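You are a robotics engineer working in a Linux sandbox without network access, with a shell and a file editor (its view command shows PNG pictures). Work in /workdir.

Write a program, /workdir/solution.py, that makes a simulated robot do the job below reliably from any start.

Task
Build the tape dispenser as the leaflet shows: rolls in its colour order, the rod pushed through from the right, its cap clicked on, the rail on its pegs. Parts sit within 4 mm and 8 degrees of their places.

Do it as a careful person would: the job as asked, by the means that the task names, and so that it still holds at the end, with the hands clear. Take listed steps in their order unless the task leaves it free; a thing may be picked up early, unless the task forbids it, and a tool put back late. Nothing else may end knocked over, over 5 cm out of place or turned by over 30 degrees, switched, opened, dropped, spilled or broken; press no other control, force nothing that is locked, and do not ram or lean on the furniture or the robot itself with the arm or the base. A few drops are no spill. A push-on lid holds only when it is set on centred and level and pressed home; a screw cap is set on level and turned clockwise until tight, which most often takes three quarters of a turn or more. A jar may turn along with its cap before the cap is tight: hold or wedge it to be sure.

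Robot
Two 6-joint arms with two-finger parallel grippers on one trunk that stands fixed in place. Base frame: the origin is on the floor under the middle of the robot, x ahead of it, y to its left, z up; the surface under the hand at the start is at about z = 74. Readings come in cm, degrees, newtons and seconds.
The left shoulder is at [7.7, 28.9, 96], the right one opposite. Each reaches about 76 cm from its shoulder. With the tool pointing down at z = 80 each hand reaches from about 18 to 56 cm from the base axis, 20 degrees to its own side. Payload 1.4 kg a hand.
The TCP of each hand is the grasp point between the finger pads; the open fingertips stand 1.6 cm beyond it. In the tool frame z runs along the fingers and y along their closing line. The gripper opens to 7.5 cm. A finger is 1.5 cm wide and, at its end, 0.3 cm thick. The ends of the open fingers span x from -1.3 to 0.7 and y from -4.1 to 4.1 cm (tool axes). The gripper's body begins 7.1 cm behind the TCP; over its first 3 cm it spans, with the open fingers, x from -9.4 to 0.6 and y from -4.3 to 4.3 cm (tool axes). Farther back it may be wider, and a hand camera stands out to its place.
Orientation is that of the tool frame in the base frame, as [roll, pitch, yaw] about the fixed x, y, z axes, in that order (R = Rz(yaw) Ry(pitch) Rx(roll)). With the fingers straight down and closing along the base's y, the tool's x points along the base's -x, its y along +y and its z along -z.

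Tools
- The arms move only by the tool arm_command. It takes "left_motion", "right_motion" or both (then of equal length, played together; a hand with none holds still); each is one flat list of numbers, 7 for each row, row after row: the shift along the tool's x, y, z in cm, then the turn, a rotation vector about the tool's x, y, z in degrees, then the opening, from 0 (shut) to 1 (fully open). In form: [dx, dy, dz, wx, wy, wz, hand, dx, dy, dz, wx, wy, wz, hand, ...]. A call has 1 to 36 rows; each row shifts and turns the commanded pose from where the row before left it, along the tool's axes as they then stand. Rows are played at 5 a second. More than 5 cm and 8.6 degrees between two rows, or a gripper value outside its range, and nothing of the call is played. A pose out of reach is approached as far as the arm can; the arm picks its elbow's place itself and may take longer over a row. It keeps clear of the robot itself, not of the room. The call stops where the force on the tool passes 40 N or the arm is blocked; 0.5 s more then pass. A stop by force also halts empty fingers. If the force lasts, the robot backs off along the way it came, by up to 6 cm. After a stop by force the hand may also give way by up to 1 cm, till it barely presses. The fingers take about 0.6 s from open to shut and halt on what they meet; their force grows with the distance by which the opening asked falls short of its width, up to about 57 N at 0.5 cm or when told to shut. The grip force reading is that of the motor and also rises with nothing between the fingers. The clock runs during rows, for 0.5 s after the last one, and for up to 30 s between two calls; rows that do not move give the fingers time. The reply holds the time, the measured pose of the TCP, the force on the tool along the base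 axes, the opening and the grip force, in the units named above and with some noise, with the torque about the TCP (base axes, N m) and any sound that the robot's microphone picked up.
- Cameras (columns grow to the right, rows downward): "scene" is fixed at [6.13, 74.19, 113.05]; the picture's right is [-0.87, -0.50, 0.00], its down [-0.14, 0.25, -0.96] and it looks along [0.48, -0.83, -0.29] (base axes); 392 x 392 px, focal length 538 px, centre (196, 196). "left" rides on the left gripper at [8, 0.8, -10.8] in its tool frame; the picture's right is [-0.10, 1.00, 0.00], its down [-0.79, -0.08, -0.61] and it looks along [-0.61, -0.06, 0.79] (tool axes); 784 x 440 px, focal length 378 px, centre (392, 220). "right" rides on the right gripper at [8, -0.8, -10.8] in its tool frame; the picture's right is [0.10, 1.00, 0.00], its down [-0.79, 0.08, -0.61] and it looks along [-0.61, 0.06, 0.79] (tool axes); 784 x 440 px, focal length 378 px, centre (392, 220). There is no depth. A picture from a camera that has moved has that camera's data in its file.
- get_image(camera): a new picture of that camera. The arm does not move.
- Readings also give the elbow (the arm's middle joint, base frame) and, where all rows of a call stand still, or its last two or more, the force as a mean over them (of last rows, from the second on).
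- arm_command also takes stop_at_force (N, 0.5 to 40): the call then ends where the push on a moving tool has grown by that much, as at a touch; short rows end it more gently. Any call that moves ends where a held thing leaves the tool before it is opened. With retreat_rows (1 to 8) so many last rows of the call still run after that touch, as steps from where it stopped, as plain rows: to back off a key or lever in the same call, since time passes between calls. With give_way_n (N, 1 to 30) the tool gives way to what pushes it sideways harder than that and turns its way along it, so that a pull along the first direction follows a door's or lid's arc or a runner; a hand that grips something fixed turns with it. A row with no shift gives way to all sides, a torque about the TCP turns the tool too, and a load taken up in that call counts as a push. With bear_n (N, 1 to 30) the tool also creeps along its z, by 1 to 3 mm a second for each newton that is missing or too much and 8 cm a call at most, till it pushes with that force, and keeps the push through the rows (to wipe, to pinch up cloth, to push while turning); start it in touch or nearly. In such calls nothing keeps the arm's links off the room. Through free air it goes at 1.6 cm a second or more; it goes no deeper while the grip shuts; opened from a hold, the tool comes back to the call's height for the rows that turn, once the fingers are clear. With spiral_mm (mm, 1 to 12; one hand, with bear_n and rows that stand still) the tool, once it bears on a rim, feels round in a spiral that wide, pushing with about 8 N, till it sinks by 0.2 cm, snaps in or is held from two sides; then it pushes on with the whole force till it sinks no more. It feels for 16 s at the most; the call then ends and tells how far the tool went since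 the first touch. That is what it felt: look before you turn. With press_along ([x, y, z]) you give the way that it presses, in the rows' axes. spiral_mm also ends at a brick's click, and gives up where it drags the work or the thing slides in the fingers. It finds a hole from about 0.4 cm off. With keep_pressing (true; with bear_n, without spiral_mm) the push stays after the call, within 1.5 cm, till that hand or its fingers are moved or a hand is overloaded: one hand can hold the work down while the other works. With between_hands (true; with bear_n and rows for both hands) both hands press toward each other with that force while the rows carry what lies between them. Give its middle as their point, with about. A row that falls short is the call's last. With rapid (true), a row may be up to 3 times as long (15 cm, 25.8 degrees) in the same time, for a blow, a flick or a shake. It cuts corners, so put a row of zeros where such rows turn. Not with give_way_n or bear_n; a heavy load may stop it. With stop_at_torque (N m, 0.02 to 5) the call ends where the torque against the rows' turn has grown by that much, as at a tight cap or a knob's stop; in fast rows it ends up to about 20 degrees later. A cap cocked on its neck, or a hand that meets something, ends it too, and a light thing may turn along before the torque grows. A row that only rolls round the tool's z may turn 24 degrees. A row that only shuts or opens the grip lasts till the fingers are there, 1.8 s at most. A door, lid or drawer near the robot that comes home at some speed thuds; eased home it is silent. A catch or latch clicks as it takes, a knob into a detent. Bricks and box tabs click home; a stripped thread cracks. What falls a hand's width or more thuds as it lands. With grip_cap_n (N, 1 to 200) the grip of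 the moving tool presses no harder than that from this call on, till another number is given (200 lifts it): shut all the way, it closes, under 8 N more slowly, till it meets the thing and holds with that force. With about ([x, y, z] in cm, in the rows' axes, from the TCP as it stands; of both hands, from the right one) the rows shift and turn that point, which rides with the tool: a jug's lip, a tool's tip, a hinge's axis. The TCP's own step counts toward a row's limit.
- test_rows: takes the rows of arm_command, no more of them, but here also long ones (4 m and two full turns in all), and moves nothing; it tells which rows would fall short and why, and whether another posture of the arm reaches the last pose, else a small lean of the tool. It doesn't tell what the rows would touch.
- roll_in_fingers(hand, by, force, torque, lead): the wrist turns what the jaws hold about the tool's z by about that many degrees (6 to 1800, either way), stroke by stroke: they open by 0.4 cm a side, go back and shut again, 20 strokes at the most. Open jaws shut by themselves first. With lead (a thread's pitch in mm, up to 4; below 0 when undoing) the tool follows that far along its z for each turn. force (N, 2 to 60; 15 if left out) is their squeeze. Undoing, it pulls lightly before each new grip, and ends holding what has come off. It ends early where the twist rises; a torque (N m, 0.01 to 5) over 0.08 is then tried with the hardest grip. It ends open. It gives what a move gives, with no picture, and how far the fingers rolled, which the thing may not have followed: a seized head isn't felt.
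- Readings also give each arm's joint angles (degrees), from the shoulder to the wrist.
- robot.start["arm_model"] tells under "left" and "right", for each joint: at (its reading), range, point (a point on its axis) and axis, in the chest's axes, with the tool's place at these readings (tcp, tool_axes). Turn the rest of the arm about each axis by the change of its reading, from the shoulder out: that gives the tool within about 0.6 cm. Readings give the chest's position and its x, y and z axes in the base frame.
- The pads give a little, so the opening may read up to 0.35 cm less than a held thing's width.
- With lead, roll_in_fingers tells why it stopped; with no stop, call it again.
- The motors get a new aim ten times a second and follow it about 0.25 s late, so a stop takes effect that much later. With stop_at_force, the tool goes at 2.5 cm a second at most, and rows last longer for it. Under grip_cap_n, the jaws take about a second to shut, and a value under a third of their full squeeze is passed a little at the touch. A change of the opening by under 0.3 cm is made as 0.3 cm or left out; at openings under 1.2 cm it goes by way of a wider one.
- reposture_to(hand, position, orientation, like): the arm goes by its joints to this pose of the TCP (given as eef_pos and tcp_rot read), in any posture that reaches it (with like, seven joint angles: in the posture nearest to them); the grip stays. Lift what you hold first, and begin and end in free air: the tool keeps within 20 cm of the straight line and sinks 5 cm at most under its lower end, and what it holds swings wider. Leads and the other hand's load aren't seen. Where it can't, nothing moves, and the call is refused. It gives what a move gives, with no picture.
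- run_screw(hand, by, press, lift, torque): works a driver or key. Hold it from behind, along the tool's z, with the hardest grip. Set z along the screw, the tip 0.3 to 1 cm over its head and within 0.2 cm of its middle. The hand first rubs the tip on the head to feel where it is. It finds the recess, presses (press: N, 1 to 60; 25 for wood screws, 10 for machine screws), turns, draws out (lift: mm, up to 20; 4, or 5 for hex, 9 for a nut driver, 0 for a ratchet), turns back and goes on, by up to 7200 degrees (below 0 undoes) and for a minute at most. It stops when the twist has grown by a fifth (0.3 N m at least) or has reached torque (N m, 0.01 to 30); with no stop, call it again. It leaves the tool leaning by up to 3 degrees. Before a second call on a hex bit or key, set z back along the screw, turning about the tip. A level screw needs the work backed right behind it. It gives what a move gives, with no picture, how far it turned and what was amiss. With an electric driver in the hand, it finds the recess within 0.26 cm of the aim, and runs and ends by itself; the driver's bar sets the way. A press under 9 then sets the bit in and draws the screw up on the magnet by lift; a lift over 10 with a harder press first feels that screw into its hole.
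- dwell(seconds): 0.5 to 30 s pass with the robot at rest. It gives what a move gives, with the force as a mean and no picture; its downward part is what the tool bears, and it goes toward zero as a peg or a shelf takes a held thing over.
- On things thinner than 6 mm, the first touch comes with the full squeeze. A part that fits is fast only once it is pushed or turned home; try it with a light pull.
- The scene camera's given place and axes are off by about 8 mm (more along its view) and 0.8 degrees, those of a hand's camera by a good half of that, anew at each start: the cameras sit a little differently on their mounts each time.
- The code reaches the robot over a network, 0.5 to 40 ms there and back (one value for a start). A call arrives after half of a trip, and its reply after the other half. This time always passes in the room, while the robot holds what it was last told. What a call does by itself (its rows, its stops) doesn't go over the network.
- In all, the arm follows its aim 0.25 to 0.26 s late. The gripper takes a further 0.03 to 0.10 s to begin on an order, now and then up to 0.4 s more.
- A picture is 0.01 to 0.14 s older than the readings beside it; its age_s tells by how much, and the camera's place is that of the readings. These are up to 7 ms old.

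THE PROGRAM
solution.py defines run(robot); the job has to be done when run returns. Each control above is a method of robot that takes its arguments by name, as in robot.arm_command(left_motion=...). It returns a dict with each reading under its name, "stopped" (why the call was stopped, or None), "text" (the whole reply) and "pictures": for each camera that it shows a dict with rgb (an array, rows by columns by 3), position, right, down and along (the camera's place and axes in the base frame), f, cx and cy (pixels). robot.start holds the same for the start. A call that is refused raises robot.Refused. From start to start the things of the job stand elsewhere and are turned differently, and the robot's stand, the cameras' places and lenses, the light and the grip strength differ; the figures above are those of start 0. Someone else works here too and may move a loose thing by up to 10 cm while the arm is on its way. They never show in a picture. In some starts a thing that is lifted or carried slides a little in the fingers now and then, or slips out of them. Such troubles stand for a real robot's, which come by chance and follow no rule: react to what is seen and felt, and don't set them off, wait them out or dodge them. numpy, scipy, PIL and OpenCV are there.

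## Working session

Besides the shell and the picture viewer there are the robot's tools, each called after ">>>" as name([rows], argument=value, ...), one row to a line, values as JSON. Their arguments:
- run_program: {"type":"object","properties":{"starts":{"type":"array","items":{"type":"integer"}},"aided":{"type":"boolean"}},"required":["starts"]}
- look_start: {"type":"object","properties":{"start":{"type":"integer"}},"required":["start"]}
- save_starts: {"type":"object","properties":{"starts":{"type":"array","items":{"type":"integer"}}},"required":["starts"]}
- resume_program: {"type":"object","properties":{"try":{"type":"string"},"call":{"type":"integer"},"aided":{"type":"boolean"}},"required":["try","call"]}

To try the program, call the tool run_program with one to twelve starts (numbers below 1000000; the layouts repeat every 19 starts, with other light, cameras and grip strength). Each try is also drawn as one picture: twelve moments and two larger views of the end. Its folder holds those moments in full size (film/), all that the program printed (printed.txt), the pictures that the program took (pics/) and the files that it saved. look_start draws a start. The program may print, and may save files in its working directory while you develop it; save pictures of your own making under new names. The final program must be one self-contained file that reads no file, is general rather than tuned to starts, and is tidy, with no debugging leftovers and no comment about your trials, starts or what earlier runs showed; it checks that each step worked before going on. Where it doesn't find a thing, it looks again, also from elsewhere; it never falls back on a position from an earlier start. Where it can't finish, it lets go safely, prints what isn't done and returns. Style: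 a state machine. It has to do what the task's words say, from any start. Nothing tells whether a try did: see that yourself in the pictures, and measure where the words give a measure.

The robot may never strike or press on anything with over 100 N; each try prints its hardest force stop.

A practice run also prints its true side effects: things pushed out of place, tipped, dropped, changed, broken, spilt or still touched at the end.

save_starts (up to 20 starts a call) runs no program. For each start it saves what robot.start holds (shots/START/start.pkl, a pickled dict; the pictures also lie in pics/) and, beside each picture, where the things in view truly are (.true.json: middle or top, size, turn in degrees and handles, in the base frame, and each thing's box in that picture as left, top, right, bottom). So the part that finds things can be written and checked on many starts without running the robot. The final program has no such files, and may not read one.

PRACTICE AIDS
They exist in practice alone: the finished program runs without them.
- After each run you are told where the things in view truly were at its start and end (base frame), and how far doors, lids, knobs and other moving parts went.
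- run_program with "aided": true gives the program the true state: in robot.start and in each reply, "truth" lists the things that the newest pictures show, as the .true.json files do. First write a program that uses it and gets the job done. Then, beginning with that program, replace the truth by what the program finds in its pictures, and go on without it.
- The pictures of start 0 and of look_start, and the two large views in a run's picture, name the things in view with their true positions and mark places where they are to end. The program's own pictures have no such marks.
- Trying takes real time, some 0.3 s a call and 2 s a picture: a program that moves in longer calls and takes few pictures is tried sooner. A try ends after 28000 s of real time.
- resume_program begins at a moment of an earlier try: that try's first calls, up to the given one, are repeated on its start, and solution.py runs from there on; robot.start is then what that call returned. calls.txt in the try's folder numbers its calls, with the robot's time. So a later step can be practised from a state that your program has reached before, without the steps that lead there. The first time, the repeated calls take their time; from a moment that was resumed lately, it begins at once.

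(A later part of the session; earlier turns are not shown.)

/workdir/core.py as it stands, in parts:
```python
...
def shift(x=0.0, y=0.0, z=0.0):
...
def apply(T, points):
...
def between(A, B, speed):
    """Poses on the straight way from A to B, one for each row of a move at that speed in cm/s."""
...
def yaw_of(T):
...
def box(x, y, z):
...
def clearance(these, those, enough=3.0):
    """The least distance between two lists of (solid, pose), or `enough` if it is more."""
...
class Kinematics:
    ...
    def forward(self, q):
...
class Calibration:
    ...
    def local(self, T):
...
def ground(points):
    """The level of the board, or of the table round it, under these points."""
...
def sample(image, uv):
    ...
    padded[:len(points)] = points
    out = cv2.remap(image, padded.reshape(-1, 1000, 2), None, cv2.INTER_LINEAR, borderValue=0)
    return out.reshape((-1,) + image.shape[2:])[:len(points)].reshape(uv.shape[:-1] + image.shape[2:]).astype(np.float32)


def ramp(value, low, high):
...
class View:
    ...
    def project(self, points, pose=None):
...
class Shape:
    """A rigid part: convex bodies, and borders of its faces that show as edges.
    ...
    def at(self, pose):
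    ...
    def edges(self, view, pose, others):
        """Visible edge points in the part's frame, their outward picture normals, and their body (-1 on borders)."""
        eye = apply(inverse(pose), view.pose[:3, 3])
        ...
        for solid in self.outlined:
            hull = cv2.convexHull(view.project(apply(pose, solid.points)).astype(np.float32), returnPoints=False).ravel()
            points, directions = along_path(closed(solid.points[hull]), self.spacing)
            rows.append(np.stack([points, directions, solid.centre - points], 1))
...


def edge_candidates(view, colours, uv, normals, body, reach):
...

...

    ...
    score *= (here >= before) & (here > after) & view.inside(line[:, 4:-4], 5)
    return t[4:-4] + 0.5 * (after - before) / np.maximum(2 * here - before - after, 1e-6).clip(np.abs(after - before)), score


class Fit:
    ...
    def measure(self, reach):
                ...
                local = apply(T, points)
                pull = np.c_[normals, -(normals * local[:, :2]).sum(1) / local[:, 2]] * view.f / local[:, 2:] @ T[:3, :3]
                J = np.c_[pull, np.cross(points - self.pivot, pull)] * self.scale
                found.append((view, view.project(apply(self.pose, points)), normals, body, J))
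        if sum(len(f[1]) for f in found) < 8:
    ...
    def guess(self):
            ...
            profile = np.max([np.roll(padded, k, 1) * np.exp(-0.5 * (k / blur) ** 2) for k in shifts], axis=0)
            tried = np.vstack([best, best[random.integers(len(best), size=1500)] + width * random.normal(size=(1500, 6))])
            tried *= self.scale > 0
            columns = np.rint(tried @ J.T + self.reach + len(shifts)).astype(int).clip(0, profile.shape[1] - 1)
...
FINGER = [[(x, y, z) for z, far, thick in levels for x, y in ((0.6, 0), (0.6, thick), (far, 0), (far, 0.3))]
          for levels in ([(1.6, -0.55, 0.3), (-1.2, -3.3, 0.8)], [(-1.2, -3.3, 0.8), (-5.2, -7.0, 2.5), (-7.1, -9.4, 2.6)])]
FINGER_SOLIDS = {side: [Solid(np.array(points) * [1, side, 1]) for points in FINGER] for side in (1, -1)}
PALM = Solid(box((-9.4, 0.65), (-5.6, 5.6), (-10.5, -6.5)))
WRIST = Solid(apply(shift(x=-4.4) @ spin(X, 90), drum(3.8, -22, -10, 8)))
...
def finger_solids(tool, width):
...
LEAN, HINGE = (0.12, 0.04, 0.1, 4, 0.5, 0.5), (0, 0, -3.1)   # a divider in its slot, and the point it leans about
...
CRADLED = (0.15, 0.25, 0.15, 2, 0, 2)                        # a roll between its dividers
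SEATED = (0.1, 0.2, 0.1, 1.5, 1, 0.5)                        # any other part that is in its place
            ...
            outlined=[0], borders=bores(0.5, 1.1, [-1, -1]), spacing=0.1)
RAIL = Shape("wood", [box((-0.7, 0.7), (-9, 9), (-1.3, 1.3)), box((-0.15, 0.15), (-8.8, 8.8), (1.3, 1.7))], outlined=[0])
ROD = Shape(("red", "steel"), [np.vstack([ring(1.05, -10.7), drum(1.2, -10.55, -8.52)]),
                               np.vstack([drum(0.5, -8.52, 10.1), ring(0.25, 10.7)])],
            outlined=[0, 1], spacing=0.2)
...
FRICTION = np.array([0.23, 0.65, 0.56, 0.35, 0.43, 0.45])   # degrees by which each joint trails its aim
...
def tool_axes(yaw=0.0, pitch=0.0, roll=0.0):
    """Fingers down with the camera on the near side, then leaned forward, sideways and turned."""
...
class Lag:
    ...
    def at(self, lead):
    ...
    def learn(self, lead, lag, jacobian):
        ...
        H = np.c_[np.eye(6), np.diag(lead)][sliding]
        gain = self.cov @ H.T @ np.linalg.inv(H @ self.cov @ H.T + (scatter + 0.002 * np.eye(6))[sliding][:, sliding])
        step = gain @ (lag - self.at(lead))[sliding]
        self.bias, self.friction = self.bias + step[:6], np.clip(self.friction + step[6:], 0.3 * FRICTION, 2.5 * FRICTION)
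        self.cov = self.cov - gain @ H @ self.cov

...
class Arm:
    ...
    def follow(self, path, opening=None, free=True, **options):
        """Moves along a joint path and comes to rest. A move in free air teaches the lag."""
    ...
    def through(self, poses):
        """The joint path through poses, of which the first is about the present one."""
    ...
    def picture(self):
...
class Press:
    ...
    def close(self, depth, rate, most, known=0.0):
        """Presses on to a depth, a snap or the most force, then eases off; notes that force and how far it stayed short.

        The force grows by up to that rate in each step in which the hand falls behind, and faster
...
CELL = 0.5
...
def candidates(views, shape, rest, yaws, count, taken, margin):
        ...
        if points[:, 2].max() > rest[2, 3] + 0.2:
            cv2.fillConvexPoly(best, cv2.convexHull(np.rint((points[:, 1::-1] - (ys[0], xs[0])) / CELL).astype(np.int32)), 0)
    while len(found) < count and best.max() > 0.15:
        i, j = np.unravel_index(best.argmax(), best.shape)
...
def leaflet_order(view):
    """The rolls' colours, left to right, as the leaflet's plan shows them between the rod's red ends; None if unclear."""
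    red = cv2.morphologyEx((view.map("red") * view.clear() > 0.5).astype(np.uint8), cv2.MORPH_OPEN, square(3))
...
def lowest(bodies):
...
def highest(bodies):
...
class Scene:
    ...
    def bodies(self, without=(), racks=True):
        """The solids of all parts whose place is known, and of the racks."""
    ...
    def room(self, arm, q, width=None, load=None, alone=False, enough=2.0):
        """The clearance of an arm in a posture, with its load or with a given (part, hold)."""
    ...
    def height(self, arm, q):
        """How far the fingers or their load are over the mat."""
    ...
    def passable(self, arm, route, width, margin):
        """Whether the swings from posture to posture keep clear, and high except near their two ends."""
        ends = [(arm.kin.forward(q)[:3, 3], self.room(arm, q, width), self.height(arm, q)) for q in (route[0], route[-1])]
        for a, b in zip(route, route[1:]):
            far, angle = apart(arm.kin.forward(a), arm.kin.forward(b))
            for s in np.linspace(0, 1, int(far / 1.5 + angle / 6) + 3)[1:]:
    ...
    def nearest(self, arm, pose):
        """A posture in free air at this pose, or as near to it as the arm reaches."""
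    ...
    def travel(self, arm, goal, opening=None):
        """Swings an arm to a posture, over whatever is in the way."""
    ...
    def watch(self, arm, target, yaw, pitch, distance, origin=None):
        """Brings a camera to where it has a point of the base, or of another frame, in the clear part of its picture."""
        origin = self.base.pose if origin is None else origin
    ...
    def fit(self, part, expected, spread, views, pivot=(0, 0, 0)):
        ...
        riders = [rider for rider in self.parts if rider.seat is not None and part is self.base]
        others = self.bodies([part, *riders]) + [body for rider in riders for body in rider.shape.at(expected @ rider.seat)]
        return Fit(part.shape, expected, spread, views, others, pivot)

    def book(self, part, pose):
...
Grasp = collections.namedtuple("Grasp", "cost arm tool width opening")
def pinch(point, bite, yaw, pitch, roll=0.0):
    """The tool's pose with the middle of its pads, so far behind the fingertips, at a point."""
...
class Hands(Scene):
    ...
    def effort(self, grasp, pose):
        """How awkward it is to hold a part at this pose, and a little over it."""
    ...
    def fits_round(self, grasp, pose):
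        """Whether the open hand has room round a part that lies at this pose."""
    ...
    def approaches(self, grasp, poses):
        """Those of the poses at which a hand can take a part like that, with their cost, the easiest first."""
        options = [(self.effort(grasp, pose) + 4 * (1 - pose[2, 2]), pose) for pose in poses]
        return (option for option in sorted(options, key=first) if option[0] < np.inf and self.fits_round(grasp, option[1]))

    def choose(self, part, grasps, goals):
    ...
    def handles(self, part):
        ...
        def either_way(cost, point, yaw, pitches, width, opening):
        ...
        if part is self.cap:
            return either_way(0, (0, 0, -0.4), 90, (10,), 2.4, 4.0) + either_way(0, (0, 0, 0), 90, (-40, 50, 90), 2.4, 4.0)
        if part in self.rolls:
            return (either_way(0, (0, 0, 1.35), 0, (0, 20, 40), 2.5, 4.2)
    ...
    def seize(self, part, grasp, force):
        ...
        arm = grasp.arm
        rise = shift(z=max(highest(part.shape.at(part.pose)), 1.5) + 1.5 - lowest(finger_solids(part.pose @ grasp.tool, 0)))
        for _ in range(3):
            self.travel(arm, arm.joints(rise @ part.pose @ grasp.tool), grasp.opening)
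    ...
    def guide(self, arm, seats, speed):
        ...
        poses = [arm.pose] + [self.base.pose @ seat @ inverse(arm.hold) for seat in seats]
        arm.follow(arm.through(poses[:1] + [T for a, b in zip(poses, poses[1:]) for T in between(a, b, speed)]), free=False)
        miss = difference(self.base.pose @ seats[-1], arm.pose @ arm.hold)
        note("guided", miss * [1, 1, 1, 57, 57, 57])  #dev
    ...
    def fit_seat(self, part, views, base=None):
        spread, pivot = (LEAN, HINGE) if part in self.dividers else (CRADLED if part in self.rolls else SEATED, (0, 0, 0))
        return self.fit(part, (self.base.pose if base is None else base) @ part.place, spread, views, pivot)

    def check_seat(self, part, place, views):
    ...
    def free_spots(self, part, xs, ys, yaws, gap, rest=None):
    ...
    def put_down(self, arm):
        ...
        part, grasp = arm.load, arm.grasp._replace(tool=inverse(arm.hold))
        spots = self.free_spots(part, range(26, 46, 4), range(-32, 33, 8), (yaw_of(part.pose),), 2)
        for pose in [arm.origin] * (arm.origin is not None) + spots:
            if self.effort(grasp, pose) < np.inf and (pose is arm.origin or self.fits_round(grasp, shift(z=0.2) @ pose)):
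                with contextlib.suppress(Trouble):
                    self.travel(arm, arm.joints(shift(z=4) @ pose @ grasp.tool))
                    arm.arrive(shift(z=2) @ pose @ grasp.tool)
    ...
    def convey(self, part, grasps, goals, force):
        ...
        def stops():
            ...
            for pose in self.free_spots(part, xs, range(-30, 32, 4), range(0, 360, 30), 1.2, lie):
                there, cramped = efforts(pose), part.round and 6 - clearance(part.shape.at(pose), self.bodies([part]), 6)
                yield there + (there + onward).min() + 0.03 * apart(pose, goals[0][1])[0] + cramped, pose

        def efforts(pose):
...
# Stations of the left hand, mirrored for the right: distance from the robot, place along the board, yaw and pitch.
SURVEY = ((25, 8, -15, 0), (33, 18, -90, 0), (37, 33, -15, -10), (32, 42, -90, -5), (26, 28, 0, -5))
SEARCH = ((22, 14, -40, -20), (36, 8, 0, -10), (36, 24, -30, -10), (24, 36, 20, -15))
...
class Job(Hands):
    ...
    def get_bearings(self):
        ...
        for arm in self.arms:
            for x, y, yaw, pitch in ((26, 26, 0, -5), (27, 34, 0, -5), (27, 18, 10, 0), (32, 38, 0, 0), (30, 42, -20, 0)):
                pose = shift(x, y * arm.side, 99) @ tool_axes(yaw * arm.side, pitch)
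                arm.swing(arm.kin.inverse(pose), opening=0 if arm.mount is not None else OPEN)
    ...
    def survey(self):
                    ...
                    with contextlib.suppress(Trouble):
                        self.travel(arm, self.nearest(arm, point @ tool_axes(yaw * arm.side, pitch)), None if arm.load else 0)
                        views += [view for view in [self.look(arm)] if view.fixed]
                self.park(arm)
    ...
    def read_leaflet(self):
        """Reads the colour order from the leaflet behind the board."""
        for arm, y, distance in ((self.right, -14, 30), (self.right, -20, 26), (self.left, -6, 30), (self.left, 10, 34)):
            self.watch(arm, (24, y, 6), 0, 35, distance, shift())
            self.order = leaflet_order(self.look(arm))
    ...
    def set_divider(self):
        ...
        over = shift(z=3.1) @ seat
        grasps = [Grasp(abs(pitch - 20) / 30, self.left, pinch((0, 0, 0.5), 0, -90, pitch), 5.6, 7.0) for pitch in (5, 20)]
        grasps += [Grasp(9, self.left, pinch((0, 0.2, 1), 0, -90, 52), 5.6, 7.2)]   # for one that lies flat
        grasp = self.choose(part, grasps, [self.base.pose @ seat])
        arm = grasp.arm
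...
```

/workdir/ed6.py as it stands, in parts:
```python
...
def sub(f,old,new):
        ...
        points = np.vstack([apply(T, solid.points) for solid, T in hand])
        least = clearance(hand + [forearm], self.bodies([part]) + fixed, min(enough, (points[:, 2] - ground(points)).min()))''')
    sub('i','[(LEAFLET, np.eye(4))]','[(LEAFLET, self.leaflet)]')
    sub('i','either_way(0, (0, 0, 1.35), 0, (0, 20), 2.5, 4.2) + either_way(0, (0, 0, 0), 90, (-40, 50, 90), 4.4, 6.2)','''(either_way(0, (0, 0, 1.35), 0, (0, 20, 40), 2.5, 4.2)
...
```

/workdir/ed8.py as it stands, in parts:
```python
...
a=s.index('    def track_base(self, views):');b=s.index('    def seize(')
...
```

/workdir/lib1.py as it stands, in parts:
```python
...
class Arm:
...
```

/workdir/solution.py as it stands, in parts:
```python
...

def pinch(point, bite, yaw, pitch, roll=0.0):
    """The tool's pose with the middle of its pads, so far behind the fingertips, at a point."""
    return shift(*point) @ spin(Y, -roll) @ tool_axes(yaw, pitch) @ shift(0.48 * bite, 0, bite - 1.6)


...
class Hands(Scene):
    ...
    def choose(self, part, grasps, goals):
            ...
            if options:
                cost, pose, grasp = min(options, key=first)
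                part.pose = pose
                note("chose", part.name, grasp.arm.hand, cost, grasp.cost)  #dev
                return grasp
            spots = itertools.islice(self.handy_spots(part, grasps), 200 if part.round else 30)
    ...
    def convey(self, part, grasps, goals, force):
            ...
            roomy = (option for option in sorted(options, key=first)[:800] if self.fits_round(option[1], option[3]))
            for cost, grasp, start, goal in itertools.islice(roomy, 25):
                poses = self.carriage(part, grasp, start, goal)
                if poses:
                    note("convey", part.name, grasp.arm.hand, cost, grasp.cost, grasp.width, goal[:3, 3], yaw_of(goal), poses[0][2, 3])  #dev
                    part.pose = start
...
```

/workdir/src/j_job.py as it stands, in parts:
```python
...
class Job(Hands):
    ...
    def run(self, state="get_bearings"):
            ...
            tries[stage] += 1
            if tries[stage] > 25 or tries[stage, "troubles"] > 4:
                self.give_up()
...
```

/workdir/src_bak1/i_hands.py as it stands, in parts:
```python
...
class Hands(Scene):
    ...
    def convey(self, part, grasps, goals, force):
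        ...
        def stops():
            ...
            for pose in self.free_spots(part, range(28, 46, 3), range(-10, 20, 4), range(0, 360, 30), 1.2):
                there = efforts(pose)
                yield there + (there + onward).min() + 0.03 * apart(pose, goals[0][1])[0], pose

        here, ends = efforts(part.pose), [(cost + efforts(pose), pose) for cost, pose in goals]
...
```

```bash
cd /workdir && cat > ed9.py <<'E'
from ed6 import sub
sub('c','''    out = cv2.remap(image, padded.reshape(-1, 1000, 2), None, cv2.INTER_LINEAR, borderValue=0)
    return out.reshape((-1,) + image.shape[2:])[:len(points)].reshape(uv.shape[:-1] + image.shape[2:]).astype(np.float32)
''','''    out = cv2.remap(image, padded.reshape(-1, 1000, 2), None, cv2.INTER_LINEAR, borderValue=0)
    channels = image.shape[2:]
    return out.reshape((-1,) + channels)[:len(points)].reshape(uv.shape[:-1] + channels).astype(np.float32)
''')
sub('d','''"""Visible edge points in the part's frame, their outward picture normals, and their body (-1 on borders)."""''','''"""Visible edge points in the part's frame, their outward picture normals and their body (-1 on borders)."""''')
sub('d','''            hull = cv2.convexHull(view.project(apply(pose, solid.points)).astype(np.float32), returnPoints=False).ravel()
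''','''            corners = view.project(apply(pose, solid.points)).astype(np.float32)
            hull = cv2.convexHull(corners, returnPoints=False).ravel()
''')
sub('d','''    return t[4:-4] + 0.5 * (after - before) / np.maximum(2 * here - before - after, 1e-6).clip(np.abs(after - before)), score
''','''    bend = np.maximum(2 * here - before - after, 1e-6).clip(np.abs(after - before))
    return t[4:-4] + 0.5 * (after - before) / bend, score
''')
sub('d','''                pull = np.c_[normals, -(normals * local[:, :2]).sum(1) / local[:, 2]] * view.f / local[:, 2:] @ T[:3, :3]
''','''                pull = np.c_[normals, -(normals * local[:, :2]).sum(1) / local[:, 2]]
                pull = pull * view.f / local[:, 2:] @ T[:3, :3]
''')
sub('d','''            tried = np.vstack([best, best[random.integers(len(best), size=1500)] + width * random.normal(size=(1500, 6))])
''','''            parents = best[random.integers(len(best), size=1500)]
            tried = np.vstack([best, parents + width * random.normal(size=parents.shape)])
''')
sub('e','''          for levels in ([(1.6, -0.55, 0.3), (-1.2, -3.3, 0.8)], [(-1.2, -3.3, 0.8), (-5.2, -7.0, 2.5), (-7.1, -9.4, 2.6)])]
''','''          for levels in ([(1.6, -0.55, 0.3), (-1.2, -3.3, 0.8)],
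                         [(-1.2, -3.3, 0.8), (-5.2, -7.0, 2.5), (-7.1, -9.4, 2.6)])]
''')
sub('e','''RAIL = Shape("wood", [box((-0.7, 0.7), (-9, 9), (-1.3, 1.3)), box((-0.15, 0.15), (-8.8, 8.8), (1.3, 1.7))], outlined=[0])
''','''RAIL = Shape("wood", [box((-0.7, 0.7), (-9, 9), (-1.3, 1.3)), box((-0.15, 0.15), (-8.8, 8.8), (1.3, 1.7))],
             outlined=[0])
''')
sub('f','''        gain = self.cov @ H.T @ np.linalg.inv(H @ self.cov @ H.T + (scatter + 0.002 * np.eye(6))[sliding][:, sliding])
        step = gain @ (lag - self.at(lead))[sliding]
        self.bias, self.friction = self.bias + step[:6], np.clip(self.friction + step[6:], 0.3 * FRICTION, 2.5 * FRICTION)
''','''        noise = (scatter + 0.002 * np.eye(6))[sliding][:, sliding]
        gain = self.cov @ H.T @ np.linalg.inv(H @ self.cov @ H.T + noise)
        step = gain @ (lag - self.at(lead))[sliding]
        self.bias = self.bias + step[:6]
        self.friction = np.clip(self.friction + step[6:], 0.3 * FRICTION, 2.5 * FRICTION)
''')
sub('f','''"""Presses on to a depth, a snap or the most force, then eases off; notes that force and how far it stayed short.
''','''"""Presses on to a depth, a snap or the most force, then eases off; keeps that force and the shortfall.
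''')
sub('g','''            cv2.fillConvexPoly(best, cv2.convexHull(np.rint((points[:, 1::-1] - (ys[0], xs[0])) / CELL).astype(np.int32)), 0)
''','''            footprint = np.rint((points[:, 1::-1] - (ys[0], xs[0])) / CELL).astype(np.int32)
            cv2.fillConvexPoly(best, cv2.convexHull(footprint), 0)
''')
sub('g','''"""The rolls' colours, left to right, as the leaflet's plan shows them between the rod's red ends; None if unclear."""''','''"""The colours, left to right, that the leaflet's plan shows between the rod's red ends; None if unclear."""''')
sub('h','''        least = clearance(hand + [forearm], self.bodies([part]) + fixed, min(enough, (points[:, 2] - ground(points)).min()))
''','''        least = min(enough, (points[:, 2] - ground(points)).min())
        least = clearance(hand + [forearm], self.bodies([part]) + fixed, least)
''')
sub('h','''        ends = [(arm.kin.forward(q)[:3, 3], self.room(arm, q, width), self.height(arm, q)) for q in (route[0], route[-1])]
''','''        ends = [(arm.kin.forward(q)[:3, 3], self.room(arm, q, width), self.height(arm, q))
                for q in (route[0], route[-1])]
''')
sub('h','''"""Brings a camera to where it has a point of the base, or of another frame, in the clear part of its picture."""''','''"""Brings a camera to where it sees a point of the base, or of another frame, clear of the fingers."""''')
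sub('h','''        others = self.bodies([part, *riders]) + [body for rider in riders for body in rider.shape.at(expected @ rider.seat)]
''','''        others = self.bodies([part, *riders])
        others += [body for rider in riders for body in rider.shape.at(expected @ rider.seat)]
''')
sub('i','''        options = [(self.effort(grasp, pose) + 4 * (1 - pose[2, 2]), pose) for pose in poses]
        return (option for option in sorted(options, key=first) if option[0] < np.inf and self.fits_round(grasp, option[1]))
''','''        options = sorted(((self.effort(grasp, pose) + 4 * (1 - pose[2, 2]), pose) for pose in poses), key=first)
        return ((cost, pose) for cost, pose in options if cost < np.inf and self.fits_round(grasp, pose))
''')
sub('i','''            return either_way(0, (0, 0, -0.4), 90, (10,), 2.4, 4.0) + either_way(0, (0, 0, 0), 90, (-40, 50, 90), 2.4, 4.0)
''','''            return (either_way(0, (0, 0, -0.4), 90, (10,), 2.4, 4.0)
                    + either_way(0, (0, 0, 0), 90, (-40, 50, 90), 2.4, 4.0))
''')
sub('i','''        rise = shift(z=max(highest(part.shape.at(part.pose)), 1.5) + 1.5 - lowest(finger_solids(part.pose @ grasp.tool, 0)))
''','''        top = max(highest(part.shape.at(part.pose)), 1.5)
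        rise = shift(z=top + 1.5 - lowest(finger_solids(part.pose @ grasp.tool, 0)))
''')
sub('i','''        arm.follow(arm.through(poses[:1] + [T for a, b in zip(poses, poses[1:]) for T in between(a, b, speed)]), free=False)
''','''        steps = [step for a, b in zip(poses, poses[1:]) for step in between(a, b, speed)]
        arm.follow(arm.through(poses[:1] + steps), free=False)
''')
sub('i','''        spread, pivot = (LEAN, HINGE) if part in self.dividers else (CRADLED if part in self.rolls else SEATED, (0, 0, 0))
        return self.fit(part, (self.base.pose if base is None else base) @ part.place, spread, views, pivot)
''','''        """How a part sits near its place on the base."""
        expected = (self.base.pose if base is None else base) @ part.place
        if part in self.dividers:
            return self.fit(part, expected, LEAN, views, HINGE)
        return self.fit(part, expected, CRADLED if part in self.rolls else SEATED, views)
''')
sub('i','''        spots = self.free_spots(part, range(26, 46, 4), range(-32, 33, 8), (yaw_of(part.pose),), 2)
        for pose in [arm.origin] * (arm.origin is not None) + spots:
            if self.effort(grasp, pose) < np.inf and (pose is arm.origin or self.fits_round(grasp, shift(z=0.2) @ pose)):
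''','''        spots = self.free_spots(part, range(26, 46, 4), range(-32, 33, 8), (yaw_of(part.pose),), 2)
        for pose in [arm.origin] * (arm.origin is not None) + spots:
            reached = self.effort(grasp, pose) < np.inf
            if reached and (pose is arm.origin or self.fits_round(grasp, shift(z=0.2) @ pose)):
''')
sub('i','''                there, cramped = efforts(pose), part.round and 6 - clearance(part.shape.at(pose), self.bodies([part]), 6)
''','''                there = efforts(pose)
                cramped = part.round and 6 - clearance(part.shape.at(pose), self.bodies([part]), 6)
''')
sub('j','''            for x, y, yaw, pitch in ((26, 26, 0, -5), (27, 34, 0, -5), (27, 18, 10, 0), (32, 38, 0, 0), (30, 42, -20, 0)):
''','''            for x, y, yaw, pitch in BEARINGS:
''')
sub('j','''SURVEY = (''','''BEARINGS = ((26, 26, 0, -5), (27, 34, 0, -5), (27, 18, 10, 0), (32, 38, 0, 0), (30, 42, -20, 0))
SURVEY = (''')
sub('j','''                        self.travel(arm, self.nearest(arm, point @ tool_axes(yaw * arm.side, pitch)), None if arm.load else 0)
''','''                        posture = self.nearest(arm, point @ tool_axes(yaw * arm.side, pitch))
                        self.travel(arm, posture, None if arm.load else 0)
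''')
sub('j','''        for arm, y, distance in ((self.right, -14, 30), (self.right, -20, 26), (self.left, -6, 30), (self.left, 10, 34)):
''','''        stations = (self.right, -14, 30), (self.right, -20, 26), (self.left, -6, 30), (self.left, 10, 34)
        for arm, y, distance in stations:
''')
sub('j','''        grasps = [Grasp(abs(pitch - 20) / 30, self.left, pinch((0, 0, 0.5), 0, -90, pitch), 5.6, 7.0) for pitch in (5, 20)]
''','''        grasps = [Grasp(abs(pitch - 20) / 30, self.left, pinch((0, 0, 0.5), 0, -90, pitch), 5.6, 7.0)
                  for pitch in (5, 20)]
''')
E
python3 ed9.py && grep -n "pinch(" src/*.py | grep -v "def pinch" | sed -E 's/.*(pinch\(.*)/\1/' | cut -c1-90; python3 - <<'E'
import glob
for p in sorted(glob.glob('/workdir/src/*.py')):
    for i,l in enumerate(open(p),1):
        if not l.rstrip().endswith('#dev') and len(l.rstrip())>120: print(p,i,len(l.rstrip()),l)
E
```

```text
pinch(point, 0, yaw + turned, pitch), width, opening)
pinch((0, -10, -0.4), 0, 90, 40, -12), 2.4, 4.0)
pinch((0, 0.3, -0.4), 0, -90, 45), 2.4, 4.0)
pinch((0, 0, 0.5), 0, -90, pitch), 5.6, 7.0)
pinch((0, 0.2, 1), 0, -90, 52), 5.6, 7.2)]   # for one that lies flat
pinch((0, 0, 1.35), 0, 0, pitch), 2.5, 4.2)
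pinch((0, -9.8, -0.5), 0, 90, pitch, roll), 2.4, 4.0)
pinch((0, 7.5, -0.9), 0, -90, 25), 1.0, 3.5), 200)
pinch((0, 0, 2.5), 0, 0, 10), 0.5, 3.0)
pinch((0, 0.35, pitch / 100 - 0.5), 0, -90, pitch), 2.4, 4.0)
pinch((0, -y * arm.side, 0.55), 0, -90 * arm.side, pitch), 1.4, 3.0)
```

```bash
cd /workdir && cat > ed10.py <<'E'
from ed6 import sub
import re
sub('i','''def pinch(point, bite, yaw, pitch, roll=0.0):
    """The tool's pose with the middle of its pads, so far behind the fingertips, at a point."""
    return shift(*point) @ spin(Y, -roll) @ tool_axes(yaw, pitch) @ shift(0.48 * bite, 0, bite - 1.6)
''','''def pinch(point, yaw, pitch, roll=0.0):
    """The tool's pose with the middle between its fingertips at a point."""
    return shift(*point) @ spin(Y, -roll) @ tool_axes(yaw, pitch) @ shift(z=-1.6)
''')
sub('i','pinch(point, 0, yaw + turned, pitch)','pinch(point, yaw + turned, pitch)')
p='/workdir/src/j_job.py';s=open(p).read()
s,n=re.subn(r'(pinch\(\([^()]*\)), 0, ',r'\1, ',s);print(n)
open(p,'w').write(s)
sub('i','''                cost, pose, grasp = min(options, key=first)
                part.pose = pose
                note("chose", part.name, grasp.arm.hand, cost, grasp.cost)  #dev
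''','''                _, part.pose, grasp = min(options, key=first)
                note("chose", part.name, grasp.arm.hand, _, grasp.cost)  #dev
''')
sub('i','''            for cost, grasp, start, goal in itertools.islice(roomy, 25):''','''            for _, grasp, start, goal in itertools.islice(roomy, 25):''')
sub('i','''note("convey", part.name, grasp.arm.hand, cost, grasp.cost''','''note("convey", part.name, grasp.arm.hand, _, grasp.cost''')
sub('j','''tries[stage] > 25 or tries[stage, "troubles"] > 4''','''tries[stage] > 32 or tries[stage, "troubles"] > 6''')
E
python3 ed10.py && grep -n "pinch(" src/j_job.py | cut -c1-150
cat > lint.py <<'E'
import ast,sys,collections
src=open('/workdir/solution.py').read();T=ast.parse(src)
used=collections.Counter()
for n in ast.walk(T):
    if isinstance(n,ast.Name) and isinstance(n.ctx,ast.Load): used[n.id]+=1
    if isinstance(n,ast.Attribute) and isinstance(n.ctx,ast.Load): used[n.attr]+=1
    if isinstance(n,ast.Constant) and isinstance(n.value,str): used[n.value]+=1
for n in ast.walk(T):
    if isinstance(n,(ast.FunctionDef,ast.ClassDef)) and not used[n.name] and not n.name.startswith('__'): print('unused def',n.name)
    if isinstance(n,ast.Attribute) and isinstance(n.ctx,ast.Store) and not used[n.attr]: print('unused attr',n.attr,n.lineno)
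    if isinstance(n,ast.FunctionDef):
        loads={m.id for m in ast.walk(n) if isinstance(m,ast.Name) and isinstance(m.ctx,ast.Load)}
        stores={m.id for m in ast.walk(n) if isinstance(m,ast.Name) and isinstance(m.ctx,ast.Store)}|{a.arg for a in n.args.args}
        for s in stores-loads-{'_','self'}: print('unused local',n.name,s)
for n in T.body:
    if isinstance(n,ast.Assign):
        for m in ast.walk(n):
            if isinstance(m,ast.Name) and isinstance(m.ctx,ast.Store) and not used[m.id]: print('unused const',m.id)
for i,l in enumerate(src.splitlines(),1):
    if len(l)>120: print('long',i)
import builtins
defined={n.name for n in ast.walk(T) if isinstance(n,(ast.FunctionDef,ast.ClassDef))}|{n.id for n in ast.walk(T) if isinstance(n,ast.Name) and isinstance(n.ctx,ast.Store)}|{n.arg for n in ast.walk(T) if isinstance(n,ast.arg)}|{(a.asname or a.name) for n in ast.walk(T) if isinstance(n,(ast.Import,ast.ImportFrom)) for a in n.names}|{n.name for n in ast.walk(T) if isinstance(n,ast.ExceptHandler)}|set(dir(builtins))
print('undefined',{n.id for n in ast.walk(T) if isinstance(n,ast.Name)}-defined, len(src.splitlines()),'lines')
E
python3 build.py final && python3 lint.py
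```

```text
10
19:        self.head_grasp = Grasp(0, self.right, pinch((0, -10, -0.4), 90, 40, -12), 2.4, 4.0)
20:        self.cap_grasp = Grasp(0, self.left, pinch((0, 0.3, -0.4), -90, 45), 2.4, 4.0)
124:        grasps = [Grasp(abs(pitch - 20) / 30, self.left, pinch((0, 0, 0.5), -90, pitch), 5.6, 7.0)
126:        grasps += [Grasp(9, self.left, pinch((0, 0.2, 1), -90, 52), 5.6, 7.2)]   # for one that lies flat
150:        grasps = [Grasp(abs(pitch - 8) / 30, self.right, pinch((0, 0, 1.35), 0, pitch), 2.5, 4.2)
175:            grasps = [Grasp((20 - pitch + roll) / 40, self.right, pinch((0, -9.8, -0.5), 90, pitch, roll), 2.4, 4.0)
182:            self.seize(self.rod, Grasp(0, self.left, pinch((0, 7.5, -0.9), -90, 25), 1.0, 3.5), 200)
208:        grasp = Grasp(0, arm, pinch((0, 0, 2.5), 0, 10), 0.5, 3.0)
304:        grasps = [Grasp(abs(36 - pitch) / 20, self.left, pinch((0, 0.35, pitch / 100 - 0.5), -90, pitch), 2.4, 4.0)
340:        grasps = [Grasp(pitch / 30, arm, pinch((0, -y * arm.side, 0.55), -90 * arm.side, pitch), 1.4, 3.0)
unused local candidates score
undefined set() 2267 lines
```

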